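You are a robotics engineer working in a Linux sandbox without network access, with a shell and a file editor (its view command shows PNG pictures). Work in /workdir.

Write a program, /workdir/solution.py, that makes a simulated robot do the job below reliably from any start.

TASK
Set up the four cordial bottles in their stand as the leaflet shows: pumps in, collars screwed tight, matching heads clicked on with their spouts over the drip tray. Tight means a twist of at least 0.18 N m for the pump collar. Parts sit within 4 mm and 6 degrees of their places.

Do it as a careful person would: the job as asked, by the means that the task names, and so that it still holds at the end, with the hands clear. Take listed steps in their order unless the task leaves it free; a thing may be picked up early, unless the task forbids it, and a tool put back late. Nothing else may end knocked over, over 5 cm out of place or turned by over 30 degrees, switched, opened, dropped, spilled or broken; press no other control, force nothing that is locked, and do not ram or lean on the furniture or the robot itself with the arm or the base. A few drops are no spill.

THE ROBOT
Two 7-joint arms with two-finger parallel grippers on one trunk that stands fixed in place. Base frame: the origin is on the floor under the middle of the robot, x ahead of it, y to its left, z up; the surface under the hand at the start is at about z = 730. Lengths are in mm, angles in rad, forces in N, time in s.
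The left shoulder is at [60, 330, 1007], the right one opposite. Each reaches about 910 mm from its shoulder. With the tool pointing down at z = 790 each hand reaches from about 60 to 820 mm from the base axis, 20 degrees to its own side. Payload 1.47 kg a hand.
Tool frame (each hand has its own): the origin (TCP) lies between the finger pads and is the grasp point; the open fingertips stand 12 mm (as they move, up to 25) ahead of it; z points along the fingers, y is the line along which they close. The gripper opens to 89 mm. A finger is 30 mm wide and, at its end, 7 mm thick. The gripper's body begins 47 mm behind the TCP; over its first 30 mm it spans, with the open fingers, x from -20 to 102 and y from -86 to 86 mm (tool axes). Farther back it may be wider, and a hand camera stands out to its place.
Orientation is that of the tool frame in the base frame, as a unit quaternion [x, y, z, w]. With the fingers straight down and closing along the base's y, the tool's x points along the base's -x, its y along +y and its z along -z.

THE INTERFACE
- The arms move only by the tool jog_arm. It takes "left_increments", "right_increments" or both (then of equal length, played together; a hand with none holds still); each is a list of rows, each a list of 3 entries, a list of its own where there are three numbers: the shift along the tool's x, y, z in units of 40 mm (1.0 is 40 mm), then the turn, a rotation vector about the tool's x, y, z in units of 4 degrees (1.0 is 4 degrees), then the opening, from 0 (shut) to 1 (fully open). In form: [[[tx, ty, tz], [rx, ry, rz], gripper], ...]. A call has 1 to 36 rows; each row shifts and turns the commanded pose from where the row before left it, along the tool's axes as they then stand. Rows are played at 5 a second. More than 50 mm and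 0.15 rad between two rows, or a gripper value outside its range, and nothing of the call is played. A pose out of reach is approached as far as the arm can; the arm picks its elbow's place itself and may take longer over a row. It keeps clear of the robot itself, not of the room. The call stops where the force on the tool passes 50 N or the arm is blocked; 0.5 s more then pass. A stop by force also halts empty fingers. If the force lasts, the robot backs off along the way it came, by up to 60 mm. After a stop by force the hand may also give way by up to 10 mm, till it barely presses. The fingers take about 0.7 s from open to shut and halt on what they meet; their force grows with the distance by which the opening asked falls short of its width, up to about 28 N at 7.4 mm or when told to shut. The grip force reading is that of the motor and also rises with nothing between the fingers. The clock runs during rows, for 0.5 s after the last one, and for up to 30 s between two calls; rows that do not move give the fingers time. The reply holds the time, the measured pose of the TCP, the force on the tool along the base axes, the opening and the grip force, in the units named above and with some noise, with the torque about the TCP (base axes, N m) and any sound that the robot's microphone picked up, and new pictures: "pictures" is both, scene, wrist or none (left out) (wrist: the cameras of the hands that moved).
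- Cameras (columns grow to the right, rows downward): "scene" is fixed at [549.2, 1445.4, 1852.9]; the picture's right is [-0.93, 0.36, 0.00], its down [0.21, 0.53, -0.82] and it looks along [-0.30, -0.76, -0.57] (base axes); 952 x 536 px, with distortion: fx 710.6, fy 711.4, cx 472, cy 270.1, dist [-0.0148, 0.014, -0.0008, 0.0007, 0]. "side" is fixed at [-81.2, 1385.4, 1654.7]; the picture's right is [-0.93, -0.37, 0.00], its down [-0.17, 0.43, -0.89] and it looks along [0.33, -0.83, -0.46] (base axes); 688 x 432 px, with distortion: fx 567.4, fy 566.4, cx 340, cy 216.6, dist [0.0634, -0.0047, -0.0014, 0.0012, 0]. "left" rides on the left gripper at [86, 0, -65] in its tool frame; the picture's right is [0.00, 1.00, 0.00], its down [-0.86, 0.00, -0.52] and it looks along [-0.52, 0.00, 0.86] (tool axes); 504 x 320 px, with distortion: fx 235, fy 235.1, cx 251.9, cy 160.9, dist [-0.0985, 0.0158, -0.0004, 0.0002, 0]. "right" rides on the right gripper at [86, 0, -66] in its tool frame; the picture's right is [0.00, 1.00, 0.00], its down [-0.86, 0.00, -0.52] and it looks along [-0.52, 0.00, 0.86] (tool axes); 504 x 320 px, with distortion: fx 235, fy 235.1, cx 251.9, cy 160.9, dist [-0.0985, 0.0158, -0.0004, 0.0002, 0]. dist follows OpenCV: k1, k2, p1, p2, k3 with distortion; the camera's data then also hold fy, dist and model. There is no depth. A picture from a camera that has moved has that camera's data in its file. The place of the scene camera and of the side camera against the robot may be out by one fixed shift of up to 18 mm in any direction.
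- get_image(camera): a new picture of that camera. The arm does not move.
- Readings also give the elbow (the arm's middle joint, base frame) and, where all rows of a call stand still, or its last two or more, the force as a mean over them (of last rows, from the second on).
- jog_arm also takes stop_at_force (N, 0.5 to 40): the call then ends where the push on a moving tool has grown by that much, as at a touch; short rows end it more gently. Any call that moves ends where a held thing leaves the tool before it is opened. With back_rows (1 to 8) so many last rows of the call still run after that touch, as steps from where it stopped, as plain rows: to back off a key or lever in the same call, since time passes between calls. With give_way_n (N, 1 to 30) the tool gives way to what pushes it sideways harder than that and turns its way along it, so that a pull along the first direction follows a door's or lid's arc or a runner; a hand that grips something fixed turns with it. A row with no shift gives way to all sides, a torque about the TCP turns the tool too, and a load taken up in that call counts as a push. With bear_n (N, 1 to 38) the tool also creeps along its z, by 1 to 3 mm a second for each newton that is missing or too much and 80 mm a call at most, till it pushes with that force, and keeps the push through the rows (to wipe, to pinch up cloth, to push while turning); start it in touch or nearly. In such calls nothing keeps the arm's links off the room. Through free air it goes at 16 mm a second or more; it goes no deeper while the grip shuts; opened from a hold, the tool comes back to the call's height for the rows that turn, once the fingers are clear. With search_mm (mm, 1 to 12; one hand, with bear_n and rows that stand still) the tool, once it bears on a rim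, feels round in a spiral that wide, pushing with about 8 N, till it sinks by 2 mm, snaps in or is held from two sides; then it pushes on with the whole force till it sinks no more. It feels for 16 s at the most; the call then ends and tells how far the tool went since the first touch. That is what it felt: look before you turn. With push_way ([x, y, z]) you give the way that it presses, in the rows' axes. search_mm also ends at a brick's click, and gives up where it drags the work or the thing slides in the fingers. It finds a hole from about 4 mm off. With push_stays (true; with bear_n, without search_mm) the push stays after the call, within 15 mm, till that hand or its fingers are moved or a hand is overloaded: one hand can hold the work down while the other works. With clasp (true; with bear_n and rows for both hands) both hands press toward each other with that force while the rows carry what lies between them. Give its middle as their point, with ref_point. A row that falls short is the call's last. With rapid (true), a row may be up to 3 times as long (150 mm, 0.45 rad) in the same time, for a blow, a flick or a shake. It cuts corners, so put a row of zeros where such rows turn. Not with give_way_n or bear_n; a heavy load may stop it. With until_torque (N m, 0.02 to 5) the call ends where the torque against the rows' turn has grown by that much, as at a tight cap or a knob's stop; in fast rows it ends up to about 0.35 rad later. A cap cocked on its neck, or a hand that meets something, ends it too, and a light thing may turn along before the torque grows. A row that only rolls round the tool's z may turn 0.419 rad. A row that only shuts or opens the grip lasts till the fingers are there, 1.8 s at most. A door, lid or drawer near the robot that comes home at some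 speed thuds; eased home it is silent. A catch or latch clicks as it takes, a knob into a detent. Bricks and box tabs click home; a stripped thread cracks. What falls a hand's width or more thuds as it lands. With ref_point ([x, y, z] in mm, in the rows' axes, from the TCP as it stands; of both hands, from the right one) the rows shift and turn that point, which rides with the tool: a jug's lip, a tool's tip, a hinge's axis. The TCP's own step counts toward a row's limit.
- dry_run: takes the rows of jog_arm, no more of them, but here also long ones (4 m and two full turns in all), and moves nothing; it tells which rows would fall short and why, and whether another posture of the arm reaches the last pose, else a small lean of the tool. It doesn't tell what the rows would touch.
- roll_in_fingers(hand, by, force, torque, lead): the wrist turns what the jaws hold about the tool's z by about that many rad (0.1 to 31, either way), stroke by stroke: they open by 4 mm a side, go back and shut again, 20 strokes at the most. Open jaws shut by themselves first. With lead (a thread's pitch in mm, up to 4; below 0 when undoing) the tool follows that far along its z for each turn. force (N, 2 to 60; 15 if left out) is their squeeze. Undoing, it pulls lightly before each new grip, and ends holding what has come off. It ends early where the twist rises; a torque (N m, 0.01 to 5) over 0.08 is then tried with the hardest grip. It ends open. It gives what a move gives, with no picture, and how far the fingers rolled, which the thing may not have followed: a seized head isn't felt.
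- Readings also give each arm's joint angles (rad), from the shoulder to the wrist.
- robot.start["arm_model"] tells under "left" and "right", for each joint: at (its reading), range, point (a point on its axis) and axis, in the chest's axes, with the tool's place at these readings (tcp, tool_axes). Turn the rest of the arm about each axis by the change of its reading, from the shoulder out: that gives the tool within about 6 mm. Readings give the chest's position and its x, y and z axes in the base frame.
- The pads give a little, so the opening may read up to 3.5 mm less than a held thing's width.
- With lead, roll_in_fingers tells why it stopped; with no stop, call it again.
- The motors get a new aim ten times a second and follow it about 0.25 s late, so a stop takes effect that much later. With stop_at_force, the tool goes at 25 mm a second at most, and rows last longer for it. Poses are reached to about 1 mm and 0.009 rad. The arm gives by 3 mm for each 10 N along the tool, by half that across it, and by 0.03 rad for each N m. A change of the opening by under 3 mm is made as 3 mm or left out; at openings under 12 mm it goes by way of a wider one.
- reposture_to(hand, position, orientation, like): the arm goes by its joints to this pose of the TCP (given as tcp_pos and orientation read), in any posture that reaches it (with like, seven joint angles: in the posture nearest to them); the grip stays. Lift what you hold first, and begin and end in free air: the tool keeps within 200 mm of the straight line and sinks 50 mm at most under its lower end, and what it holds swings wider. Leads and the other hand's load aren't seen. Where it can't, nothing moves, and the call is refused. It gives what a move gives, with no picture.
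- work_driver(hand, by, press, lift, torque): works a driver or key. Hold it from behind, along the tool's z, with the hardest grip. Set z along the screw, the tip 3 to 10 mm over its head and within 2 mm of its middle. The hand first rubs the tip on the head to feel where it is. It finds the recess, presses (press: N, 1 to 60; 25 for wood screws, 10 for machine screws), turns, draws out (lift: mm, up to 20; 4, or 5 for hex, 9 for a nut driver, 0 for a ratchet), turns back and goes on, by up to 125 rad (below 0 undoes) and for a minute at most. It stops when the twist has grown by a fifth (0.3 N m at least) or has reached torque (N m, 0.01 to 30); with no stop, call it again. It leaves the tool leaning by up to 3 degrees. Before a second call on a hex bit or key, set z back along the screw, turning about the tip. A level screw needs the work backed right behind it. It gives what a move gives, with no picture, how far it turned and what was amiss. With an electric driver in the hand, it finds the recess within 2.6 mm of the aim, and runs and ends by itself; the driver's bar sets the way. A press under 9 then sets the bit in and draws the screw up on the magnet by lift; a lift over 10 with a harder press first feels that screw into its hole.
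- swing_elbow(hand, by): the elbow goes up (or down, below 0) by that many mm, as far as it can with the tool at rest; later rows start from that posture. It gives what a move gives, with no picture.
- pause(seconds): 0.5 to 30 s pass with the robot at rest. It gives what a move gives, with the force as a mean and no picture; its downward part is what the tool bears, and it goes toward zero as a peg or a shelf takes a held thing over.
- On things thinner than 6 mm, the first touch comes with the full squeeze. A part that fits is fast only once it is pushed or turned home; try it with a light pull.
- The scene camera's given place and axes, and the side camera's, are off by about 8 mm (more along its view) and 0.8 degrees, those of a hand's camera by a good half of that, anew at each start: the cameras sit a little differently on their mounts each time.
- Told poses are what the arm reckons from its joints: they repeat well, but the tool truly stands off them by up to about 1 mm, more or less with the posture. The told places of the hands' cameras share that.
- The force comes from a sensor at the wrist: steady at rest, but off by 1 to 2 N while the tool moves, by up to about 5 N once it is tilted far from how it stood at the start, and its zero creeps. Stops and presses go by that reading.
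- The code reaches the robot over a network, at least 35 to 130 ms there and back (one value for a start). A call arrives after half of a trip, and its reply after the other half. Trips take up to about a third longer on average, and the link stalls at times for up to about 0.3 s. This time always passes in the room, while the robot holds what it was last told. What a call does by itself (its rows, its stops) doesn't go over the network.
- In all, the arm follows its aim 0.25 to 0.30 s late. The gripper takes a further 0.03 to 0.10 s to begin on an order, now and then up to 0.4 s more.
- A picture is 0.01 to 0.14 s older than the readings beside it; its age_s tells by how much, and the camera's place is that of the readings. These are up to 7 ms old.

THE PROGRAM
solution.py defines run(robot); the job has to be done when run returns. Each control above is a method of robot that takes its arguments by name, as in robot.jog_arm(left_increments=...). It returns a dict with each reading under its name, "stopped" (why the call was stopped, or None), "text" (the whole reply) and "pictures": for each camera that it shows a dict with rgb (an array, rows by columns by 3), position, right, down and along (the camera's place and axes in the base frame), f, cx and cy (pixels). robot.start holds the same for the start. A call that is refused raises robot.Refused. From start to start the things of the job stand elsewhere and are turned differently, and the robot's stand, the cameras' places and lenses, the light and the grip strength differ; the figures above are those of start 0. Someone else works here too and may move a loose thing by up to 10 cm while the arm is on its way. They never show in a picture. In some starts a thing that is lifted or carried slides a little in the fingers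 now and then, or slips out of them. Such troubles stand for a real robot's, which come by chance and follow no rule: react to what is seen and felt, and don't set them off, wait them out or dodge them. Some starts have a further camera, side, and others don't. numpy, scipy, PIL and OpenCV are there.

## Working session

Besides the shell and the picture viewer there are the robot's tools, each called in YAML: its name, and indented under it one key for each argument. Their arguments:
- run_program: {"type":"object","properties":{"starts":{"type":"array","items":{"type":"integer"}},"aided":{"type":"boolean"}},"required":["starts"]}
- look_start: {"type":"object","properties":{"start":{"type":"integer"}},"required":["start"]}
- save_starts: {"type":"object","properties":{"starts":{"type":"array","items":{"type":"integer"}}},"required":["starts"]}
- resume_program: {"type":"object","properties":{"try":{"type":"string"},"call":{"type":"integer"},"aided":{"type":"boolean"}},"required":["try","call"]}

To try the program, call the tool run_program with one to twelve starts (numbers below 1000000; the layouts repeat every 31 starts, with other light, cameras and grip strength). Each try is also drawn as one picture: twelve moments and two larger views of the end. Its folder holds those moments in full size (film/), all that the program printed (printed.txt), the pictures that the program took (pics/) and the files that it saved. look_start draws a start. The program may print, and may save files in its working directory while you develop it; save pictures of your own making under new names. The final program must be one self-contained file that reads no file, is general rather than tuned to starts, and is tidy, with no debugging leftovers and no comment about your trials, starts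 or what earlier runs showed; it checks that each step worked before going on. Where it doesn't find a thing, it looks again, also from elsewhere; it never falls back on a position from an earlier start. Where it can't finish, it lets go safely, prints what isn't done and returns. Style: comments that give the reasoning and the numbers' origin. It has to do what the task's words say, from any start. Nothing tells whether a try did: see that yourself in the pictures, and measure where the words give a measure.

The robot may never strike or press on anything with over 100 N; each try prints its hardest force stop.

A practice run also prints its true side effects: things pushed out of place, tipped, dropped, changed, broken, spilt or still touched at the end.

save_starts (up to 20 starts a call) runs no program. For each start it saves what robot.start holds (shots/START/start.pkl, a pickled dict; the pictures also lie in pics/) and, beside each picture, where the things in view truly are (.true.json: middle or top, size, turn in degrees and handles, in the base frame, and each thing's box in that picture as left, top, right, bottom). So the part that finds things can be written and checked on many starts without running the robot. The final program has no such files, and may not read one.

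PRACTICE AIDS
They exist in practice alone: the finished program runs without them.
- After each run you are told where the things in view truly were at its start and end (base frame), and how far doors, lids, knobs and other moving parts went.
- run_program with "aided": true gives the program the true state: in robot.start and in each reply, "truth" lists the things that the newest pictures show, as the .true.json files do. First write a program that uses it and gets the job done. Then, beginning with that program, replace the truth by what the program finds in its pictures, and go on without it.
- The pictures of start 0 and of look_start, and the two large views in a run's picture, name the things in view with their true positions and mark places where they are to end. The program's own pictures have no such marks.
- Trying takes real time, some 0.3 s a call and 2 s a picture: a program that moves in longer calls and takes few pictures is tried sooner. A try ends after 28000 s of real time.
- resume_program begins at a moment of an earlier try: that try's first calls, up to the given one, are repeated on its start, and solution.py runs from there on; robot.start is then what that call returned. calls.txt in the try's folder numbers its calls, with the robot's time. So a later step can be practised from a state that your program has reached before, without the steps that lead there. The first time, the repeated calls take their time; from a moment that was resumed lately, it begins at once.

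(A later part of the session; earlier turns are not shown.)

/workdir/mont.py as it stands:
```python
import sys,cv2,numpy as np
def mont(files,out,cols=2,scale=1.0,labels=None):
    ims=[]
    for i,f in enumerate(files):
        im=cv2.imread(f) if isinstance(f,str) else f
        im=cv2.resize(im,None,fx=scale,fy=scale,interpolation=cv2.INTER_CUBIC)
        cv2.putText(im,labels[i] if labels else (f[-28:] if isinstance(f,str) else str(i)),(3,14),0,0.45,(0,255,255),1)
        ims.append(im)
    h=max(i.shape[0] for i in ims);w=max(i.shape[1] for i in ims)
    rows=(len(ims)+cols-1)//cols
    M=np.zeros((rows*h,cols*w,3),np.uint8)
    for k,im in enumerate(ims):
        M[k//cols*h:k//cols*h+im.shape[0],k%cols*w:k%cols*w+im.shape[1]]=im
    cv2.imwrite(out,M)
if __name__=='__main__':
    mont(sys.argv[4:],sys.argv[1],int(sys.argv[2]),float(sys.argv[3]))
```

```bash
cd /workdir && cat src/p4_hands.py src/dev.py build.py ed.py
```

```text
# ---------------------------------------------------------------- grasping

# The tool's pose in the part's frame; `frame` has y across the pads and z along the part.
Grasp = collections.namedtuple("Grasp", "cost width pose frame by_foot")
# The tool's pose on a part, and the direction that it comes from and leaves in.
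Stance = collections.namedtuple("Stance", "cost arm grasp tool way", defaults=[None] * 4)
NO_STANCE = Stance(np.inf)

# Bands that the pads can take: frame, width, lower and upper end, turns of the hand.
# Parts that lie the wrong way up are taken by the foot, which leaves their top to the other hand.
FOOT = turn("y", 180)
BANDS = {BOTTLE: [(shift(), 52, 85, 114, [0]), (shift(), 52, 62, 91, [0])],
         PUMP: [(shift(), 15, 127, 142, [0])],
         COLLAR: [(shift(), 35.6, 5, 19, [0]), (FOOT, 35.6, -8, 0, [0])],
         HEAD: [(shift(), 25.6, 11, 25, range(10, 360, 20)), (FOOT, 21.5, -7, 0, range(0, 360, 30))],
         STAND: [(shift(y=POCKET_Y), 16, 40, 56, [90, 270])],       # the wall between two pockets
         RACK: [(shift(), 30, 112, 130, [0])]}
ALIKE = {BOTTLE: 90, PUMP: 20, COLLAR: 15, HEAD: 360, STAND: 360, RACK: 180}    # turns that change nothing
DEPTH = {BOTTLE: 40, PUMP: 122, COLLAR: 48, HEAD: 11}       # from first overlap to the seat
GAPE = 16           # how much wider than a part the fingers open
HOVER = 65
TOUCH = 6           # N; the reading is off by up to 2 while the arm moves


def cheapest(stances):
    return min(stances, key=lambda stance: stance.cost, default=NO_STANCE)


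@functools.lru_cache(None)
def grasps(shape):
    """Ways to hold a shape, plainest first. The hand may lean about the line that it closes
    along, or stand back; the pads' lowest corner never passes the band's lower end."""
    found = []
    for rank, (origin, width, low, high, spins) in enumerate(BANDS[shape]):
        by_foot, half = origin is FOOT, (high - low) / 2
        for spin, lean, back in itertools.product(spins, (0, -15, 15, -30, 30, -45, -60, -75, -90),
                                                  (0,) if by_foot else (0, 3, 6)):
            sine, cosine = np.sin(np.radians(lean)), np.cos(np.radians(lean))
            x = (14.6 - half) * sine        # a pad is 29.2 wide and ends 1.4 short of the tip
            height = low + max(half, half * cosine + (14.6 - abs(x)) * abs(sine))
            frame = origin @ shift(z=height) @ turn("z", spin)
            pose = frame @ tool_at(0, 0, 0, 0, lean) @ shift(-x, 0, 1.4 + half - back - tip_of(width))
            cost = max(lean / 3, -lean / 5) + 1.5 * back + 6 * rank + (shape is HEAD) * abs(spin % 180 - 90) / 5
            if shape in (STAND, RACK) or hand_shape(round(width + 4)).gap(apply(inv(pose), shape.skin)).min() > 1:
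                found.append(Grasp(cost, width, pose, frame, by_foot))
    return sorted(found, key=lambda grasp: grasp.cost)


class Hands(Scene):
    """Taking things, and bringing them into a hold that suits the place they go to."""

    def __init__(self, robot):
        super().__init__(robot)
        self.spots = []     # where parts have stood level, so that another can be set there

    def stance(self, arm, grasp, part, pose, rise=HOVER, slanted=False, obstacles=None):
        """The best way to have the hand on a part at that pose, with a straight way of
        `rise` to it: from above or, if it may be `slanted`, along the fingers."""
        if obstacles is None:
            obstacles = self.known(part)
        tools = [pose @ turn("z", spin) @ grasp.pose for spin in range(0, 360, ALIKE[part.shape])]
        options = [(tool, UP) for tool in tools if tool[2, 2] < 0.1]
        options += [(tool, -tool[:3, 2]) for tool in tools if slanted and -0.99 < tool[2, 2] < 0.1]
        if not options:
            return NO_STANCE
        poses = np.array([[raised(tool, h, way) for h in np.linspace(0, rise, 5)] for tool, way in options])
        joints, reached = arm.solve(poses.reshape(-1, 4, 4))
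        joints = joints.reshape(-1, 5, 7)
        usable = np.flatnonzero(reached.reshape(-1, 5).all(1) & (np.ptp(joints[..., 6], axis=1) < 1))
        room = np.full(len(options), 12.0)
        for level in range(5):
            if len(usable):
                room[usable] = np.minimum(
                    room[usable], self.clearance(arm, joints[usable, level], grasp.width + GAPE, obstacles))
                usable = usable[room[usable] > 2.5]
        top = part.at(pose).middle + 0.4 * part.shape.high[2] * max(pose[2, 2], 0) * UP
        cost = (12 - room) ** 2 / 6 + 0.3 * abs(joints[:, 0, 6]) \
            + 10 * self.hidden(top, (poses[:, 3] @ arm.mount)[:, :3, 3], obstacles)
        return cheapest(Stance(cost[i], arm, grasp, *options[i]) for i in usable)

    def placing(self, arm, grasp, part, goal):
        return NO_STANCE if grasp.by_foot else self.stance(arm, grasp, part, goal, DEPTH[part.shape] + 25)

    def plan(self, part, pose, goal=None, detours=True, limit=np.inf):
        """How to take a part at that pose so that it gets to the goal most simply: straight
        there, or else by way of the table or of the other hand."""
        best = Stance(limit)
        seated = pose[2, 3] > MAT + 4 and tilt_of(pose) < 10
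        rise = max(HOVER, seated * (DEPTH.get(part.shape, 0) + 15))
        for grasp, arm in itertools.product(grasps(part.shape), self.arms):
            if grasp.cost + 60 * grasp.by_foot >= best.cost:
                continue
            stance = self.stance(arm, grasp, part, pose, rise, not seated)
            cost = grasp.cost + stance.cost
            if goal is not None and cost < best.cost:
                detour = 60 if grasp.by_foot else 20 if grasp.pose[2, 2] < -0.4 else np.inf
                cost += min(self.placing(arm, grasp, part, goal).cost,
                            detour if detours and part.shape is not PUMP else np.inf)
            if cost < best.cost:
                best = stance._replace(cost=cost)
        return best if best.arm else NO_STANCE

    def review(self, part, views):
        """Correct a loose part's pose from close views."""
        if part.base:
            self.refit(part.base, views)
        before = part.middle
        if not self.refit(part, views) or norm(part.middle - before) > 8:
            raise Mishap(f"the {part.name} is not where it was")

    def take(self, part, stance, review):
        """Close the fingers on a part, looking twice on the way. False if the part
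        turns out to lie so differently that the grasp has to be chosen anew."""
        _, arm, grasp, tool, way = stance
        planned, views = part.pose, []
        on_part = inv(planned) @ tool
        arm.grip(grasp.width + GAPE)
        self.travel(arm, raised(tool, HOVER, way))
        for height in (28, 0):
            views.append(self.view(arm))
            review(part, views)
            aim = part.pose @ on_part
            if norm(to_step(inv(tool) @ aim) * (1, 1, 1, 70, 70, 40)) > 8:
                arm.jog(raised(tool, HOVER, way))
                return False
            arm.jog(raised(aim, height, way), stop_at_force=TOUCH)
            if norm((arm.pose - raised(aim, height, way))[:3, 3]) > 3.5:
                arm.jog(raised(tool, HOVER, way))
                raise Mishap(f"the fingers met something on their way to the {part.name}")
        arm.grip(0)
        if abs(arm.width - grasp.width) > 3:
            arm.grip(0)         # the fingers start late now and then
        if abs(arm.width - grasp.width) > 3:
            arm.grip(max(arm.width, grasp.width) + GAPE)
            arm.jog(raised(aim, HOVER, way))
            raise Mishap(f"the fingers did not close on the {part.name}")
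        # The pads have centred and squared the part; in the other ways it is as last seen.
        arm.hold = from_step(to_step(inv(arm.pose) @ aim) * (1, 0, 1, 0, 1, 0)) @ inv(grasp.pose)
        arm.load, arm.grasp, part.base = part, grasp, None
        return True

    @staticmethod
    def let_go(arm, way=UP):
        arm.load = None
        arm.grip(arm.grasp.width + GAPE)
        arm.jog(raised(arm.pose, 36, way))

    def slide(self, thing, goal):
        """Draw the stand, or the rack with its mat, a little way along the table."""
        for _ in range(3):
            stance = cheapest(self.stance(arm, grasp, thing, thing.pose) for arm in self.arms
                              for grasp in grasps(thing.shape)[:4] if self.stance(arm, grasp, thing, goal).arm)
            if stance.arm:
                self.park(self.other_arm(stance.arm))
                if self.take(thing, stance, self.review):
                    stance.arm.jog(goal @ inv(stance.arm.hold), stop_at_force=20)
                    self.let_go(stance.arm)
                    return self.survey()
        raise Mishap(f"the {thing.name} could not be drawn nearer")

    def pick(self, part, goal):
        stance = self.plan(part, part.pose, goal)
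        if not stance.arm:
            raise Mishap(f"no hand can get at the {part.name}")
        arm = stance.arm
        self.park(self.other_arm(arm))
        if self.take(part, stance, self.review):
            seated = part.pose[2, 3] > MAT + 4 and tilt_of(part.pose) < 10
            if not seated and abs(part.pose[2, 2]) > 0.999:
                self.spots.append(np.r_[part.pose[:2, 3], apply(part.pose, part.shape.points)[:, 2].min()])
            if arm.jog(raised(arm.pose, max(HOVER, seated * (DEPTH[part.shape] + 15)), stance.way))["stopped"]:
                raise Mishap(f"lifting the {part.name} failed")
            self.view(arm)

    def set_down(self, arm, goal):
        """Stand the held part on a free spot, turned so that it can go to the goal from there."""
        part, best = arm.load, NO_STANCE
        for spot, yaw in itertools.product(self.spots, range(0, ALIKE[part.shape], 45)):
            pose = shift(*spot) @ turn("z", yaw_of(self.stand.pose) + yaw)
            if best.cost > 4 and self.gaps(apply(pose, part.shape.skin)[None], self.known(part))[0] > 20:
                stance = self.stance(arm, arm.grasp, part, pose)
                if stance.cost < best.cost:
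                    onward = min(self.plan(part, pose, goal, False, min(best.cost - stance.cost, 20)).cost, 50)
                    best = cheapest([best, stance._replace(cost=stance.cost + onward)])
        if not best.arm:
            raise Mishap(f"there is no place to set the {part.name} down")
        self.park(self.other_arm(arm))
        self.travel(arm, raised(best.tool, HOVER))
        self.view(arm)
        tool = best.tool @ inv(arm.grasp.pose) @ inv(arm.hold)
        arm.jog(raised(tool, 35))
        arm.jog(raised(tool, -3), stop_at_force=TOUCH / 2)
        self.let_go(arm)

    def hand_over(self, giver, goal):
        """Hold the part out level between the two arms, for the other hand to take its top."""
        part, taker, best, offer = giver.load, self.other_arm(giver), NO_STANCE, None
        toward = turn("x", -90 if giver.side == "right" else 90)
        poses = np.array([shift(x, 0, 1040) @ toward @ turn("z", roll) @ inv(giver.hold)
                          for x in (420, 500) for roll in range(0, 360, 30)])
        joints, reached = giver.solve(poses)
        for tool in poses[reached & (self.room(giver, joints) > 15)]:
            obstacles = self.known(part) + [giver.hand().at(tool)]
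            for grasp in grasps(part.shape):
                if grasp.cost < min(best.cost, 10) and grasp.pose[2, 2] < -0.99:
                    stance = self.stance(taker, grasp, part, tool @ giver.hold, HOVER, True, obstacles)
                    if grasp.cost + stance.cost < best.cost:
                        best, offer = stance._replace(cost=grasp.cost + stance.cost), tool
        if not best.arm:
            raise Mishap(f"the hands cannot pass the {part.name}")

        def review(part, views):
            others = self.known(part) + [giver.hand()]
            seen = fitted(part, views, shift(*part.middle), [2] * 3 + [0.02] * 3, others)
            dev_fit("offer", part, seen, [agreement(seen, views, others)], views, others)  #DEV
            part.pose = seen.pose

        self.park(taker)
        self.travel(giver, offer)
        self.view(giver)
        if self.take(part, best._replace(way=-best.tool[:3, 2]), review):
            self.let_go(giver, -giver.pose[:3, 2])
            self.park(giver)
            self.view(taker)

    def fetch(self, part, goal):
        """Get a part into a hand that can set it at the goal, and give the stance for that."""
        for _ in range(10):
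            arm = self.holder(part)
            if arm is None:
                self.pick(part, goal)
            elif arm.grasp.by_foot:
                self.hand_over(arm, goal)
            else:
                stance = self.placing(arm, arm.grasp._replace(pose=inv(arm.hold)), part, goal)
                if stance.arm:
                    return stance
                self.set_down(arm, goal)
        raise Mishap(f"the {part.name} could not be got into a good hold")


# ================= DEV ONLY
import pickle, time, traceback
_LOG = open("log.txt", "w"); _S = {"n": 0, "pic": 0, "t": 0.0, "truth": None, "job": None}
np.set_printoptions(suppress=True, linewidth=200, legacy="1.25")
def log(*a):
    print("[%d %.0fs]" % (_S["n"], _S["t"]), *a, file=_LOG, flush=True)
def ps(p):
    return "None" if p is None else "(%.1f %.1f %.1f y%.1f t%.1f)" % (*p[:3, 3], yaw_of(p), tilt_of(p))
def st(p):
    s = to_step(p); return "[%.1f %.1f %.1f | %.1f %.1f %.1f]" % (*s[:3], *np.degrees(s[3:]))
def terr(thing):
    names = {STAND: "bottle stand", BOTTLE: "cordial bottle", PUMP: "pump", COLLAR: "pump collar", HEAD: "pump head"}
    T = [t for t in _S["truth"] or [] if t["name"] == names.get(thing.shape)]
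    if not T: return ""
    c = apply(thing.pose, np.array([(0, -22.5 * (thing.shape is HEAD), thing.shape.high[2] / 2)]))[0]
    t = min(T, key=lambda t: norm(c - t["centre"]))
    return "ERR %s tilt %d" % ((c - t["centre"]).round(1), t["tilt"]) if norm(c - t["centre"]) < 40 else "ERR far"
def overlay(v, t, others, size=300):
    pts = outline(t, v, others)[0]
    px = v.project(pts if len(pts) > 5 else apply(t.pose, t.shape.points)); lo, hi = px.min(0), px.max(0)
    s = min(max(hi - lo) * 1.15 + 24, 600); c0 = (lo + hi) / 2 - s / 2; k = size / s
    im = cv2.warpAffine(np.clip(v.rgb[:, :, ::-1], 0, 1) ** 0.75, np.array([[k, 0, -k * c0[0]], [0, k, -k * c0[1]]]), (size, size), flags=cv2.INTER_CUBIC)
    im = np.uint8(np.clip(im, 0, 1) * 255)
    for q in (v.project(pts) - c0) * k:
        cv2.circle(im, tuple(np.int32(np.clip(q, -1e4, 1e4) * 16).tolist()), 8, (255, 0, 255), -1, cv2.LINE_AA, 4)
    return im
def dev_fit(tag, part, g, scores, views, others):
    _S["pic"] += 1
    log("  %s#%d %s" % (tag, _S["pic"], part.name), ps(g.pose), "d", (g.middle - part.middle).round(1), "agr", np.round(scores, 2), terr(g))
    cv2.imwrite("o%03d.jpg" % _S["pic"], overlay(views[-1], g, others))
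def dev_hold(arm, view, part, best, others):
    _S["pic"] += 1
    log("  hold#%d %s" % (_S["pic"], part.name), "change", st(inv(part.pose @ arm.grasp.frame) @ best.pose @ arm.grasp.frame),
        "vs nominal", st(inv(arm.pose @ inv(arm.grasp.pose) @ arm.grasp.frame) @ best.pose @ arm.grasp.frame), "agr %.2f" % agreement(best, [view], others), terr(best))
    cv2.imwrite("o%03d.jpg" % _S["pic"], overlay(view, best, others))
_call = Arm.call
def _dcall(self, control, **k):
    r = _call(self, control, **k); _S["n"] += 1; _S["t"] = r["time"]
    if r.get("truth"): _S["truth"] = r["truth"]
    if r.get("pictures"):
        P = dict(r["pictures"][self.side]); P["rgb"] = cv2.imencode(".png", np.asarray(P["rgb"], np.uint8))[1]; J = _S["job"]
        pickle.dump(dict(P=P, side=self.side, pose=self.pose, w=self.width, mount=self.mount, gain=self.gain, truth=r.get("truth"),
                         things=[t.pose for t in J.things], load=J.things.index(self.load) if self.load else None,
                         grasp=tuple(self.grasp) if self.grasp else None), open("s%04d.pkl" % _S["n"], "wb"))
    ex = [l for l in r["text"].split("\n") if not l.startswith(("left_", "right_", "chest", "time", "head pan", "truth", "left joints", "right joints"))]
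    opts = {a: b for a, b in k.items() if a in ("stop_at_force", "bear_n", "search_mm", "by")}
    print("[%d %.0fs]      ." % (_S["n"], _S["t"]), self.side[0], control[:4], opts or "", ps(self.pose @ DOWN), "w", self.width, "F", self.read("force"), "T", self.read("ft_torque"), " | ".join(ex)[:260], file=_LOG, flush=True)
    return r
Arm.call = _dcall
def _wrap(cls, name, before=None, after=None):
    f = getattr(cls, name)
    def g(self, *a, **k):
        if before: log(name.upper(), before(self, *a, **k))
        r = f(self, *a, **k)
        if after: after(self, r, *a)
        return r
    setattr(cls, name, g)
def _stance(s):
    return "none" if not s.arm else "%s cost %.1f grasp %.1f foot %d tool %s way %s" % (s.arm.side, s.cost, s.grasp.cost, s.grasp.by_foot, ps(s.tool @ DOWN), s.way.round(2))
def _stock(self, views):
    for t in self.things:
        log("   stock", t.name, ps(t.pose), "" if t.pose is None else "agr %.2f %s" % (agreement(t, views, self.known(t)), terr(t)))
_wrap(Scene, "survey", None, _stock)
_wrap(Hands, "take", lambda s, p, stance, r: p.name + " " + _stance(stance))
_wrap(Hands, "fetch", None, lambda s, r, *a: log("PLACE", _stance(r)))
for _n in ("set_down", "hand_over", "slide"): _wrap(Hands, _n, lambda *a: "")
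_wrap(Job, "install", lambda s, p, c: "%s -> %s cpu %.0f" % (p.name, c, time.process_time()))
_wrap(Job, "tighten", lambda s, c: c)
_init = Job.__init__
def _dinit(self, robot):
    _S["job"] = self; _init(self, robot)
Job.__init__ = _dinit
_run = run
def run(robot):
    try:
        _run(robot)
    except Exception:
        log(traceback.format_exc()); print(traceback.format_exc()[-400:])
    log("END cpu %.0f" % time.process_time())
import sys,glob
dev='dev' in sys.argv
s=''.join(open(f).read() for f in sorted(glob.glob('/workdir/src/p[0-9]*.py')))
if dev: s+=open('/workdir/src/dev.py').read()+''.join(open(f).read() for f in sys.argv[2:])
else: s=''.join(l for l in s.splitlines(True) if not l.rstrip().endswith('#DEV'))
open('/workdir/solution.py','w').write(s);compile(s,'solution.py','exec');print(len(s.splitlines()),'lines')
class F:
    def __init__(s,n):
        import glob;s.f=glob.glob(f'/workdir/src/{n}*')[0];s.s=open(s.f).read()
    def rep(s,a,b):
        assert s.s.count(a)>=1,a
        s.s=s.s.replace(a,b);s.w();return s
    def cut(s,a,b,new):
        i=s.s.index(a);j=s.s.index(b,i+1) if b else len(s.s)
        s.s=s.s[:i]+new+s.s[j:];s.w();return s
    def w(s): open(s.f,'w').write(s.s)
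```

```bash
cd /workdir && cat src/p5_job.py; cat mis.sh ld.py ov.py
```

```text
# ---------------------------------------------------------------- the job

HEIGHT = {BOTTLE: 0, PUMP: 20, COLLAR: 128, HEAD: 171.5}    # of each foot, over the bottle's
TURNS, PITCH, THREAD = 4 * np.pi, 3, 6      # a collar's travel: two turns of 3 mm
ENTERED = 7         # what catches on a rim stands 10 mm or more over its seat
TIGHT = 0.25        # N m: the 0.18 asked for, with a margin for the sensor


class Job(Hands):
    def __init__(self, robot):
        super().__init__(robot)
        self.pockets = {}                                   # colour: x along the stand
        self.stacks = {colour: [] for colour in COLOURS}    # the parts fitted so far
        self.turned = collections.Counter()                 # rad, for each colour's collar
        self.tight, self.clicked = set(), set()             # colours

    def read_labels(self, views):
        """Each pocket has its cordial's colour on a label above the tray. Where the labels
        show too poorly to say otherwise, the leaflet's order holds."""
        votes = 0.1 * np.eye(4)
        for view, (number, x) in itertools.product(views, enumerate(POCKET_X)):
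            points = apply(self.stand.pose, np.array(
                [(x + along, -12, z) for along in range(-24, 25, 6) for z in range(32, 49, 4)]))
            if apply(inv(self.stand.pose), view.eye[None])[0, 1] < -100:
                pixels = view.project(points)[None]
                seen = sample(view.clear, pixels) * ~self.hidden(view.eye, points, self.known(self.stand))
                votes[number] += [np.mean(seen * sample(view.mask(colour), pixels)) for colour in COLOURS]
        log("labels", votes.round(2).tolist())  #DEV
        order = max(itertools.permutations(range(4)), key=lambda order: votes[range(4), order].sum())
        self.pockets = {COLOURS[colour]: x for colour, x in zip(order, POCKET_X)}

    def seat(self, shape, colour):
        """Where a part belongs: on the axis of the two below it, and square with the stand."""
        pose = self.stand.pose @ shift(self.pockets[colour], POCKET_Y, POCKET_FLOOR)
        below = [part for part in self.stacks[colour] if HEIGHT[part.shape] < HEIGHT[shape]][-2:]
        if below:
            pose[:3, 3] = np.mean([part.pose[:3, 3] - HEIGHT[part.shape] * UP for part in below], 0)
        return raised(pose, HEIGHT[shape] + THREAD * (shape is COLLAR and colour not in self.tight))

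    def sight(self, colour, views):
        """Correct the poses of the stand and of what is in this pocket from close views."""
        if not any([self.refit(thing, views) for thing in [self.stand] + self.stacks[colour]]):
            raise Mishap("the stand is not where it was")

    def draw_stand_near(self):
        """Screwing needs an upright hand, which reaches 685 from its shoulder at the collars' height.
        A stand too far off is drawn nearer, by less than the 50 mm and 30 degrees allowed."""
        shoulders = np.array([arm.pivots[0, :2] for arm in self.arms])
        pockets = np.array([(x, POCKET_Y, 0) for x in POCKET_X])

        def beyond(pose):
            return norm(apply(pose, pockets)[:, None, :2] - shoulders).min(1).max() - 685

        if beyond(self.stand.pose) > 0:
            options = [(10 * max(beyond(pose) + 8, 0) + far + abs(spin), pose)
                       for far in (20, 30, 42) for spin in range(-20, 21, 10) for way in ring(far, 0)
                       for pose in [self.home[self.stand] @ shift(*way) @ turn("z", spin)]
                       if self.gaps(apply(pose, STAND.skin)[None], self.known(self.stand))[0] > 8]
            if options:
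                self.slide(self.stand, min(options, key=lambda option: option[0])[1])

    def draw_rack_near(self):
        """A hand has to lean over the rack to get behind it, which it can't far off. The rack's mat
        is then drawn 38 mm nearer. It is 280 wide and ends 260 before the rack, near the table's
        edge, so parts on the table there are moved first."""
        home = self.home.pop(self.rack)
        home = home @ turn("z", 180 * (home[0, 1] < 0))
        for part in self.known(self.stand, self.rack, self.leaflet):
            local = apply(inv(home) @ part.pose, part.shape.skin)
            if part.lowest < MAT - 3 and ((abs(local[:, 0]) < 145) & (local[:, 1] < -230) & (local[:, 2] < 6)).any():
                while not self.holder(part):
                    self.pick(part, None)
                self.set_down(self.holder(part), None)
        self.slide(self.rack, raised(self.rack.pose, -38, home[:3, 1]))

    def install(self, part, colour):
        """Fetch a part, set it into its seat, and see that it stays there."""
        stance = self.fetch(part, self.seat(part.shape, colour))
        arm, stack, depth = stance.arm, self.stacks[colour], DEPTH[part.shape]
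        spin = inv(self.seat(part.shape, colour)) @ stance.tool @ arm.hold

        def tool(height):
            return raised(self.seat(part.shape, colour) @ spin @ inv(arm.hold), height)

        def left():
            return arm.pose[2, 3] - tool(0)[2, 3]

        self.park(self.other_arm(arm))
        mouth = self.seat(part.shape, colour)[:3, 3] + (depth - 20 * (len(stack) > 1)) * UP
        views = [self.look_at(arm, mouth, stance.tool, [self.stand] + stack)]
        self.sight(colour, views)
        self.travel(arm, tool(depth + 25))
        for _ in range(3):
            arm.jog(tool(depth + 14))
            views.append(self.view(arm))
            self.sight(colour, views)
            arm.jog(tool(depth + 4), stop_at_force=TOUCH)
            weight = arm.read("force")
            arm.jog(tool(-6), stop_at_force=TOUCH)
            log("  down: left %.1f" % left(), "lateral", (arm.pose - tool(0))[:2, 3].round(1), "F", arm.read("force") - weight)  #DEV
            if part.shape is HEAD:
                if self.click(arm, tool(0), weight):
                    self.clicked.add(colour)
                    break
                self.view(arm)      # the head may have slid up in the fingers
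            elif left() > ENTERED:
                arm.jog(tool(-6), stop_at_force=TOUCH)      # it may only have rubbed
                if left() > ENTERED:
                    arm.jog(arm.pose, bear_n=8, search_mm=5, push_way=(-arm.pose[2, :3]).tolist())
                    self.ease_off(arm, weight)
                    if left() < ENTERED:    # the seat is where it was felt
                        self.move(self.stand, shift(*(arm.pose - tool(0))[:2, 3]) @ self.stand.pose)
            if left() < ENTERED:
                break
            arm.jog(raised(arm.pose, depth + 25 - left()))
            views = []
        else:
            raise Mishap(f"the {part.name} does not go into its seat")
        self.ease_off(arm, weight)
        self.let_go(arm)
        if not self.adopt(part, colour, [self.view(arm)]):
            raise Mishap(f"the {part.name} did not stay in its seat")

    def click(self, arm, seated, weight, on_stem=False):
        """Press a head down its stem till it snaps, which takes up to some 35 N; the first
        4 mm go with under half of that. The arm bends aside by 0.1 mm for each N, so each
        step also steers it back over the stem."""
        first = arm.pose[2, 3]
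        for _ in range(40):
            reply = arm.jog(shift(*0.6 * (seated - arm.pose)[:2, 3], -1.5) @ arm.pose)
            snapped = "snap" in reply["text"] or "click" in reply["text"]
            push, height = norm(arm.read("force") - weight), arm.pose[2, 3]
            on_stem |= height < first - 1.5
            if snapped or reply["stopped"] or push > (43 if on_stem else 22) or height < seated[2, 3] - 4:
                break
        self.ease_off(arm, weight)
        return snapped

    @staticmethod
    def ease_off(arm, weight):
        """Take the push off before letting go, or the hand would spring down."""
        pressed = arm.pose
        for _ in range(5):
            push = (arm.read("force") - weight)[2]
            if push < 4:
                break
            arm.jog(shift(*(pressed - arm.pose)[:2, 3], min(push / 2.5, 5)) @ arm.pose)

    def adopt(self, part, colour, views):
        """Count a part as fitted if the views show it in its seat."""
        others = self.known(part)
        seen = fitted(part, views, shift(*part.middle), (2, 2, 0.3, 0.01, 0.01, 0.05), others)
        dev_fit("confirm", part, seen, [agreement(seen, views, others)], views, others)  #DEV
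        seat, top = self.seat(part.shape, colour), (0, 0, part.shape.high[2], 1)
        log("  confirm off", ((seen.pose - seat) @ top)[:3].round(1), "yaw %.1f" % wrap(yaw_of(seen.pose) - yaw_of(seat), ALIKE[part.shape]))  #DEV
        if colour not in self.clicked and (
                agreement(seen, views, others) < THERE or norm((seen.pose - seat) @ top) > ENTERED):
            return False
        part.pose = shift(*(seen.pose @ top)[:2], seat[2, 3]) @ turn("z", yaw_of(seen.pose))
        part.base = self.stand
        self.stacks[colour].append(part)
        return True

    def stand_over(self, colour, grasps):
        """Bring an open hand 14 mm short of its hold on the top part in a pocket, looking
        twice on the way. Gives the arm and the tool's pose for that hold."""
        part = self.stacks[colour][-1]
        stances = [self.stance(arm, grasp, part, part.pose, 38) for arm in self.arms for grasp in grasps]
        stance = cheapest(s._replace(cost=s.cost + s.grasp.cost + norm((s.tool - s.arm.pose)[:3, 3]) / 50)
                          for s in stances if s.arm)
        if not stance.arm:
            raise Mishap(f"no hand can stand over the {colour} bottle")
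        arm, on_part, views = stance.arm, inv(part.pose) @ stance.tool, []
        self.park(self.other_arm(arm))
        arm.grasp = stance.grasp
        arm.grip(stance.grasp.width + GAPE)
        self.travel(arm, raised(stance.tool, 38))
        for height in (26, 14):
            views.append(self.view(arm))
            self.sight(colour, views)
            if arm.jog(raised(part.pose @ on_part, height), stop_at_force=TOUCH)["stopped"]:
                raise Mishap(f"the fingers met something over the {colour} bottle")
        return arm, part.pose @ on_part

    def tighten(self, colour):
        """The collar comes tight after two turns. If it binds much sooner it is cocked,
        and is turned back for a new start."""
        collar = self.stacks[colour][2]
        arm, tool = self.stand_over(colour, grasps(COLLAR)[:1])
        if arm.jog(tool, stop_at_force=TOUCH)["stopped"]:
            raise Mishap("the fingers met something on their way to a collar")
        reply = arm.call("roll_in_fingers", hand=arm.side, by=TURNS + 3, force=20, torque=TIGHT, lead=PITCH)
        self.turned[colour] += reply["fingers rolled"]
        cocked = reply["stopped"] and self.turned[colour] < TURNS - 3
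        if cocked:
            arm.call("roll_in_fingers", hand=arm.side, by=-1 - self.turned.pop(colour), force=28, lead=-PITCH)
        self.let_go(arm)
        if cocked or "torque asked for" not in (reply["stopped"] or ""):
            raise Mishap(f"the {colour} bottle's collar did not come tight: {reply['stopped']}")
        collar.pose = raised(collar.pose, -THREAD)
        self.tight.add(colour)
        self.sight(colour, [self.view(arm)])

    def press_home(self, colour):
        """For a head that slides in the grip before it clicks: press it with the shut fingertips."""
        arm, tool = self.stand_over(colour, grasps(HEAD)[:2])
        seated = shift(*self.seat(HEAD, colour)[:3, 3] - tool[:3, 3]) @ raised(tool, HEAD.high[2] + tip_of(0))
        arm.jog(raised(seated, 18))
        arm.grip(0)
        weight = arm.read("force")
        arm.jog(seated, stop_at_force=TOUCH)
        # A head that is down to its last 2 mm under the full push has clicked unheard.
        if self.click(arm, seated, weight, on_stem=True) or arm.pose[2, 3] < seated[2, 3] + 2:
            self.clicked.add(colour)
        arm.jog(raised(seated, 40))
        if colour not in self.clicked:
            raise Mishap(f"the {colour} head does not click")

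    def aim_spout(self, colour):
        """Turn the head till its spout is square to the tray, within half the 6 degrees allowed."""
        head = self.heads[colour]
        for _ in range(3):
            if abs(wrap(yaw_of(self.stand.pose) - yaw_of(head.pose))) < 3:
                return
            arm, tool = self.stand_over(colour, grasps(HEAD)[:12])
            if arm.jog(tool, stop_at_force=TOUCH)["stopped"]:
                break
            arm.grip(0)
            arm.jog(head.pose @ turn("z", yaw_of(self.stand.pose) - yaw_of(head.pose)) @ inv(head.pose) @ arm.pose,
                    until_torque=0.1)
            head.pose = arm.pose @ inv(tool) @ head.pose
            self.let_go(arm)
            self.sight(colour, [self.view(arm)])
        raise Mishap(f"the {colour} head's spout does not stay over the tray")

    def choose(self, parts, colour):
        """Of parts that are all alike, the one in hand or the easiest to fit next."""
        loose = [part for part in parts if part.pose is not None and part.base is not self.stand]
        if not loose:
            raise Mishap(f"no {parts[0].name} is to be seen")
        best, cost = loose[0], np.inf
        for part in loose:
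            if self.holder(part):
                return part
            plan = self.plan(part, part.pose, self.seat(part.shape, colour), limit=cost)
            if plan.arm:
                best, cost = part, plan.cost
        if cost == np.inf and self.rack in self.home and self.rack.pose is not None \
                and (abs(inv(self.rack.pose) @ best.pose)[:2, 3] < (200, 80)).all():
            self.draw_rack_near()
            return self.choose(parts, colour)
        return best

    def put(self, parts, colour, level):
        if len(self.stacks[colour]) == level:
            self.install(self.choose(parts, colour), colour)

    def put_bottle(self, colour):
        self.put([self.bottles[colour]], colour, 0)

    def put_pump(self, colour):
        self.put(self.pumps, colour, 1)

    def screw_collar(self, colour):
        self.put(self.collars, colour, 2)
        if colour not in self.tight:
            self.tighten(colour)

    def click_head(self, colour):
        self.put([self.heads[colour]], colour, 3)
        if colour not in self.clicked:
            self.press_home(colour)
        self.aim_spout(colour)

    def recover(self):
        for arm in self.arms:
            if arm.load and arm.width < EMPTY:
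                arm.load.pose = None
                arm.load = None
        self.survey()

    def work(self):
        views = self.survey()
        self.read_labels(views)
        self.home = {thing: thing.pose for thing in (self.stand, self.rack)}
        self.draw_stand_near()
        order = sorted(COLOURS, key=lambda colour: -norm(self.seat(BOTTLE, colour)[:3, 3] - self.arms[1].pivots[0]))
        mishaps = 0
        for step in (self.put_bottle, self.put_pump, self.screw_collar, self.click_head):
            waiting = list(order)
            while waiting:
                try:
                    step(waiting[0])
                    waiting.pop(0)
                except Mishap as mishap:
                    print(mishap)
                    log("MISHAP", mishap)  #DEV
                    mishaps += 1
                    if mishaps > 3:
                        return
                    if not any(arm.load for arm in self.arms):
                        waiting.append(waiting.pop(0))
                    self.recover()
        for arm in self.arms:
            self.park(arm)


def run(robot):
    Job(robot).work()
# mis.sh rundir N : context before each mishap
grep -v ' stock ' runs/$1/log.txt | grep -B${2:-6} MISHAP | sed 's/the force on the tool changed by as much as was asked.*/TOUCH/' | cut -c1-${3:-200}
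# offline access to dev-run shots
import os;os.environ["OMP_NUM_THREADS"]=os.environ["OPENBLAS_NUM_THREADS"]="1"
import pickle,glob,time,sys
exec(open('/workdir/dv.py').read().replace('p[12]*','p[1-9]*'))
np.set_printoptions(suppress=True, linewidth=200, legacy="1.25")
def log(*a): print(*a)
def dev_fit(*a): pass
def dev_hold(*a): pass
def blank():
    return [Thing("stand", STAND, "brown"), Thing("pump rack", RACK, "edge"),Thing("leaflet", LEAFLET, "white")]+[Thing(c+" bottle",BOTTLE,c) for c in COLS]+[Thing("pump",PUMP,"white") for c in COLS]+[Thing(c+" head",HEAD,c) for c in COLS]+[Thing("collar",COLLAR,"black") for c in COLS]
def shot(run,n,load=True):
    d=glob.glob(f'/workdir/runs/{run}')[0];D=pickle.load(open(f'{d}/s{n:04d}.pkl','rb'))
    if D['mount'] is None:
        for f in sorted(glob.glob(d+'/s0*.pkl')):
            E=pickle.load(open(f,'rb'))
            if E['side']==D['side'] and E['mount'] is not None: D['mount'],D['gain']=E['mount'],E['gain'];break
    P=D['P'];P['rgb']=cv2.imdecode(P['rgb'],1);T=blank()
    for t,p in zip(T,D['things']): t.pose=p
    hand=Thing('hand',hand_shape(round(D['w'])),None,D['pose'])
    v=View(P,D['pose']@D['mount'],[hand]+([T[D['load']]] if load and D['load'] is not None else []),D['gain'])
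    v.D=D;v.T=T;v.true=true_things(D['truth']) if D['truth'] else [];v.n=n;v.hand=hand
    return v
def shots(run): return [int(f[-8:-4]) for f in sorted(glob.glob(glob.glob(f'/workdir/runs/{run}')[0]+'/s[0-9]*.pkl'))]
def ps(p): return "None" if p is None else "(%.1f %.1f %.1f y%.1f t%.1f)" % (*p[:3, 3], yaw_of(p), tilt_of(p))
if __name__=='__main__':
    # ld.py run k [t|b|n] n n n
    ims=[]
    for n in sys.argv[4:]:
        v=shot(sys.argv[1],int(n));ims.append(draw(v,{'t':v.true,'b':[t for t in v.T if t.pose is not None],'n':[]}[sys.argv[3]],float(sys.argv[2])))
    mont(ims,'/workdir/v/a.png',2 if len(ims)<5 else 3,1,sys.argv[4:])
import sys,glob
from mont import mont
d=glob.glob('/workdir/runs/'+sys.argv[1])[0]
mont([f'{d}/o{int(n):03d}.jpg' for n in sys.argv[2:]],'/workdir/v/a.png',min(5,len(sys.argv)-2),1,sys.argv[2:])
```

```bash
cd /workdir && for s in 63 72 84 70 75 76; do echo "=== $s"; grep -v ']      \.' runs/016_start$s/log.txt | grep -v ' stock ' | grep -B3 "MISHAP the collar" | cut -c1-170; done
```

```text
=== 63
[307 614s] INSTALL collar -> red cpu 89
[307 614s] TAKE collar right cost 13.3 grasp 3.0 foot 0 tool (626.0 -211.4 766.9 y-135.0 t15.0) way [-0.18 -0.18  0.97]
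[312 628s]   refit#108 collar (626.6 -210.3 738.5 y-0.3 t8.0) d [-0.   0.4  2.4] agr [0.15] ERR [-0.4  0.5  2.9] tilt 0
[312 628s] MISHAP the collar is not where it was
[341 691s] INSTALL collar -> green cpu 100
[341 691s] TAKE collar right cost 13.3 grasp 3.0 foot 0 tool (626.2 -211.8 766.9 y-135.0 t15.0) way [-0.18 -0.18  0.97]
[345 709s]   refit#109 collar (628.2 -209.0 736.0 y0.0 t0.0) d [0.4 1.3 0. ] agr [0.15] ERR [0.2 1.  0.5] tilt 0
[345 709s] MISHAP the collar is not where it was
=== 72
[294 581s]   refit#107 collar (583.9 -421.8 737.3 y1.0 t24.4) d [-0.1  0.5  1.9] agr [0.26] ERR [0.3 0.3 1.9] tilt 15
[295 582s] TAKE collar right cost 13.3 grasp 3.0 foot 0 tool (584.8 -432.5 766.3 y105.3 t9.8) way [0. 0. 1.]
[298 586s]   refit#108 collar (583.0 -420.7 738.9 y2.3 t30.4) d [-0.4  0.3  1.2] agr [0.17] ERR [-0.1  0.6  3.1] tilt 15
[298 586s] MISHAP the collar is not where it was
--
[331 661s]   refit#109 collar (583.9 -421.6 737.3 y0.9 t24.5) d [-0.1  0.5  1.7] agr [0.26] ERR [0.3 0.5 1.9] tilt 15
[332 662s] TAKE collar right cost 13.3 grasp 3.0 foot 0 tool (584.6 -432.4 766.3 y105.2 t10.1) way [0. 0. 1.]
[335 665s]   refit#110 collar (583.3 -421.3 738.1 y2.1 t27.6) d [-0.2 -0.1  0.6] agr [0.17] ERR [0.1 0.4 2.6] tilt 15
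[335 665s] MISHAP the collar is not where it was
--
[368 738s]   refit#111 collar (584.0 -422.0 737.2 y1.1 t24.2) d [0.  0.3 1.8] agr [0.27] ERR [0.5 0.1 1.9] tilt 15
[369 739s] TAKE collar right cost 13.3 grasp 3.0 foot 0 tool (585.0 -432.6 766.2 y105.3 t9.6) way [0. 0. 1.]
[372 743s]   refit#112 collar (584.3 -421.4 738.0 y0.6 t27.2) d [0.2 0.1 0.6] agr [0.17] ERR [0.6 0.2 2.5] tilt 15
[372 743s] MISHAP the collar is not where it was
--
[405 817s]   refit#113 collar (583.8 -422.0 737.1 y1.0 t23.8) d [-0.2  0.2  1.8] agr [0.29] ERR [0.3 0.2 1.8] tilt 15
[406 818s] TAKE collar right cost 13.3 grasp 3.0 foot 0 tool (584.8 -432.4 766.2 y105.3 t9.2) way [0. 0. 1.]
[409 822s]   refit#114 collar (582.8 -420.0 739.1 y2.4 t31.2) d [-0.5  1.   1.4] agr [0.16] ERR [-0.2  1.2  3.2] tilt 15
[409 822s] MISHAP the collar is not where it was
=== 84
[312 709s] INSTALL collar -> yellow cpu 98
[312 709s] TAKE collar right cost 19.5 grasp 9.0 foot 0 tool (645.3 -133.1 767.5 y-165.0 t45.0) way [0. 0. 1.]
[317 722s]   refit#153 collar (652.5 -131.1 736.0 y0.0 t0.0) d [0.1 0.1 0. ] agr [0.13] ERR [ 0.5 -0.1  0.5] tilt 0
[317 722s] MISHAP the collar is not where it was
[346 784s] INSTALL collar -> yellow cpu 108
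[346 784s] TAKE collar right cost 19.5 grasp 9.0 foot 0 tool (645.0 -133.1 767.5 y-165.0 t45.0) way [0. 0. 1.]
[350 802s]   refit#154 collar (652.4 -131.0 736.0 y0.0 t0.0) d [0.2 0.2 0. ] agr [0.12] ERR [0.4 0.  0.5] tilt 0
[350 802s] MISHAP the collar is not where it was
[379 860s] INSTALL collar -> yellow cpu 119
[379 860s] TAKE collar right cost 19.5 grasp 9.0 foot 0 tool (645.1 -133.2 767.5 y-165.0 t45.0) way [0. 0. 1.]
[383 878s]   refit#155 collar (652.1 -131.0 736.0 y0.0 t0.0) d [-0.2  0.3  0. ] agr [0.12] ERR [0.1 0.  0.5] tilt 0
[383 878s] MISHAP the collar is not where it was
[412 939s] INSTALL collar -> yellow cpu 130
[412 939s] TAKE collar right cost 19.5 grasp 9.0 foot 0 tool (645.0 -133.1 767.5 y-165.0 t45.0) way [0. 0. 1.]
[416 956s]   refit#156 collar (652.4 -131.0 736.0 y0.0 t0.0) d [0.2 0.2 0. ] agr [0.13] ERR [0.4 0.  0.5] tilt 0
[416 956s] MISHAP the collar is not where it was
=== 70
[276 607s] INSTALL collar -> red cpu 90
[278 619s] TAKE collar left cost 13.5 grasp 3.0 foot 0 tool (328.7 -309.1 764.7 y29.0 t6.3) way [0. 0. 1.]
[282 628s]   refit#129 collar (333.5 -309.5 734.3 y-0.2 t14.3) d [-0.9 -0.1  0. ] agr [0.17] ERR [-0.8  0.2 -0.4] tilt 14
[282 628s] MISHAP the collar is not where it was
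[310 682s] INSTALL collar -> yellow cpu 99
[310 682s] TAKE collar left cost 13.4 grasp 3.0 foot 0 tool (328.5 -309.1 765.1 y29.2 t6.2) way [0. 0. 1.]
[314 699s]   refit#130 collar (333.9 -309.9 734.1 y-0.2 t13.6) d [-0.8 -0.5 -0.6] agr [0.19] ERR [-0.3  0.1 -0.6] tilt 14
[314 699s] MISHAP the collar is not where it was
[342 753s] INSTALL collar -> red cpu 109
[342 753s] TAKE collar left cost 13.5 grasp 3.0 foot 0 tool (328.5 -308.6 764.9 y28.9 t6.8) way [0. 0. 1.]
[346 771s]   refit#131 collar (333.7 -310.0 734.6 y-0.3 t15.3) d [-1.1 -0.5  0. ] agr [0.17] ERR [-0.8  0.1 -0.2] tilt 14
[346 771s] MISHAP the collar is not where it was
[374 828s] INSTALL collar -> yellow cpu 118
[374 828s] TAKE collar left cost 13.4 grasp 3.0 foot 0 tool (328.1 -309.1 765.0 y29.2 t6.0) way [0. 0. 1.]
[378 845s]   refit#132 collar (333.5 -307.2 736.0 y-0.5 t19.9) d [-1.4  0.6  1. ] agr [0.13] ERR [-1.3  1.2  0.9] tilt 14
[378 845s] MISHAP the collar is not where it was
=== 75
[308 661s] INSTALL collar -> red cpu 97
[308 661s] TAKE collar right cost 15.7 grasp 5.0 foot 0 tool (656.8 -150.4 766.9 y180.0 t15.0) way [ 0.26 -0.    0.97]
[313 673s]   refit#133 collar (658.5 -151.3 738.9 y-0.1 t9.4) d [ 5.4 -0.5  2.7] agr [0.1] ERR [ 6.  -1.   5.2] tilt 11
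[313 673s] MISHAP the collar is not where it was
[342 737s] INSTALL collar -> yellow cpu 106
[342 737s] TAKE collar right cost 15.9 grasp 5.0 foot 0 tool (655.6 -149.5 766.9 y180.0 t15.0) way [0. 0. 1.]
[346 752s]   refit#134 collar (658.3 -151.8 738.7 y-0.2 t8.8) d [ 6.2 -1.8  2.6] agr [0.11] ERR [ 5.7 -1.4  5.1] tilt 11
[346 752s] MISHAP the collar is not where it was
[375 812s] INSTALL collar -> red cpu 116
[375 812s] TAKE collar right cost 15.8 grasp 5.0 foot 0 tool (656.0 -150.2 766.9 y180.0 t15.0) way [0. 0. 1.]
[379 829s]   refit#135 collar (658.5 -151.9 738.6 y-0.2 t8.4) d [ 6.  -1.1  2.5] agr [0.11] ERR [ 5.8 -1.3  5. ] tilt 11
[379 829s] MISHAP the collar is not where it was
=== 76
[275 601s] INSTALL collar -> green cpu 92
[277 614s] TAKE collar left cost 13.6 grasp 3.0 foot 0 tool (328.7 -184.6 764.8 y14.3 t4.9) way [0. 0. 1.]
[281 622s]   refit#129 collar (333.5 -185.9 735.6 y0.0 t18.6) d [-1.3 -1.1  1. ] agr [0.17] ERR [-1.4 -0.7  1.6] tilt 14
[281 622s] MISHAP the collar is not where it was
```

```bash
cd /workdir && python3 - <<'E'
from mont import mont
L=[(63,108),(63,109),(72,107),(72,108),(84,153),(70,129),(70,132),(75,133),(76,129),(76,130)]
mont([f'runs/016_start{s}/o{n:03d}.jpg' for s,n in L],'v/a.png',5,1,[f'{s}/{n}' for s,n in L])
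E
cat mont.py dv.py
```

```text
import sys,cv2,numpy as np
def mont(files,out,cols=2,scale=1.0,labels=None):
    ims=[]
    for i,f in enumerate(files):
        im=cv2.imread(f) if isinstance(f,str) else f
        im=cv2.resize(im,None,fx=scale,fy=scale,interpolation=cv2.INTER_CUBIC)
        cv2.putText(im,labels[i] if labels else (f[-28:] if isinstance(f,str) else str(i)),(3,14),0,0.45,(0,255,255),1)
        ims.append(im)
    h=max(i.shape[0] for i in ims);w=max(i.shape[1] for i in ims)
    rows=(len(ims)+cols-1)//cols
    M=np.zeros((rows*h,cols*w,3),np.uint8)
    for k,im in enumerate(ims):
        M[k//cols*h:k//cols*h+im.shape[0],k%cols*w:k%cols*w+im.shape[1]]=im
    cv2.imwrite(out,M)
if __name__=='__main__':
    mont(sys.argv[4:],sys.argv[1],int(sys.argv[2]),float(sys.argv[3]))
# offline helpers
import os;os.environ["OMP_NUM_THREADS"]=os.environ["OPENBLAS_NUM_THREADS"]="1"
import pickle,glob,time,sys,os
for _f in sorted(glob.glob('/workdir/src/p[12]*.py')): exec(open(_f).read())
from mont import mont
def cam_pose(P):
    T=shift(*P['position']);u,_,v=np.linalg.svd(np.stack([P['right'],P['down'],P['along']],1));T[:3,:3]=u@v;return T
def tool_pose(P):
    T=shift(*P['tcp']);T[:3,:3]=P['R'];return T
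NOM=np.eye(4);_a=np.radians(31.2);NOM[:3,:3]=np.array([[0,1,0],[-np.cos(_a),0,-np.sin(_a)],[-np.sin(_a),0,np.cos(_a)]]).T;NOM[:3,3]=86.2,0,-66.6
def load(f,mount=None,block=True):
    P=pickle.load(open(f,'rb'));T=tool_pose(P)
    v=View(P,T@(NOM if mount is None else mount),[Thing('hand',hand_shape(round(P['w'])),None,T)] if block else [])
    v.P=P;v.tool=T;v.name=f.split('/')[-1][:-4];return v
def draw(v,things,k=3,crop=None,others=(),gamma=0.8,size=None):
    c0=np.zeros(2);sz=CANVAS
    if crop is not None:
        px=v.project(apply(crop.pose,crop.shape.points));lo,hi=px.min(0),px.max(0);s=max(hi-lo)*1.15+16
        c0=(lo+hi)/2-s/2;sz=np.array([s,s]);k=size/s
    M=np.array([[k,0,-k*c0[0]],[0,k,-k*c0[1]]])
    im=cv2.warpAffine(np.clip(v.rgb[:,:,::-1],0,1)**gamma,M,tuple(int(round(x*k)) for x in sz),flags=cv2.INTER_CUBIC)
    im=np.uint8(np.clip(im,0,1)*255)
    for t in things:
        p,n,o=outline(t,v,[x for x in list(things)+list(others) if x is not t])
        for q,oo in zip((v.project(p)-c0)*k,o): cv2.circle(im,tuple(np.int32(np.clip(q,-1e4,1e4)*16).tolist()),10,(255,0,255) if oo else (255,255,0),-1,cv2.LINE_AA,4)
    return im
COLS=['teal','green','red','yellow']
def true_things(T):
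    out=[];n={}
    for t in T:
        i=n.get(t['name'],0);n[t['name']]=i+1
        sh,col={'bottle stand':(STAND,'brown'),'cordial bottle':(BOTTLE,COLS[i]),'pump':(PUMP,'white'),'pump collar':(COLLAR,'black'),'pump head':(HEAD,COLS[i])}.get(t['name'],(None,None))
        if sh is None: continue
        x=Thing(t['name']+str(i),sh,col,shift(*t['centre'])@turn('z',t['yaw'])@shift(0,22.5*(sh is HEAD),-t['size'][2]/2));x.tilt=t['tilt']
        if not x.tilt: x.pose[2,3]=t['foot_top_z'][0]
        out.append(x)
    ps=np.array([x.pose[:3,3] for x in out if x.shape is PUMP])
    if len(ps)==4:
        d=ps[3]-ps[0];x=Thing('rack',RACK,'edge',shift(*ps.mean(0)[:2],MAT)@turn('z',np.degrees(np.arctan2(d[1],d[0]))));x.tilt=0;out.append(x)
    return out
SURV={int(d.split('start')[1]):d for d in glob.glob('/workdir/runs/009_*')+glob.glob('/workdir/runs/010_*')}
def survey(s,mounts=None):
    d=SURV[s];S=pickle.load(open(d+'/start.pkl','rb'));out=[]
    if mounts is None and os.path.exists('/workdir/mounts.pkl'): mounts=pickle.load(open('/workdir/mounts.pkl','rb'))
    for c in 'LR':
        vs=[load(f,mounts[s,c] if mounts else None) for f in sorted(glob.glob(d+f'/{c}?.pkl'))];g=white_balance(vs)
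        for v in vs: v.gain=g
        out+=vs
    return out,true_things(S['truth'])
def maskpic(v):
    im=np.zeros(v.rgb.shape,np.float32)+0.25
    for c,col in (('paper',(.6,.4,.4)),('brown',(.1,.3,.6)),('black',(1,0,1)),('white',(1,1,1)),('red',(0,0,1)),('green',(0,1,0)),('teal',(1,1,0)),('yellow',(0,1,1))):
        m=v.mask(c)[...,None];im=im*(1-m)+m*np.array(col)
    return np.uint8(255*im*v.clear[...,None])
```

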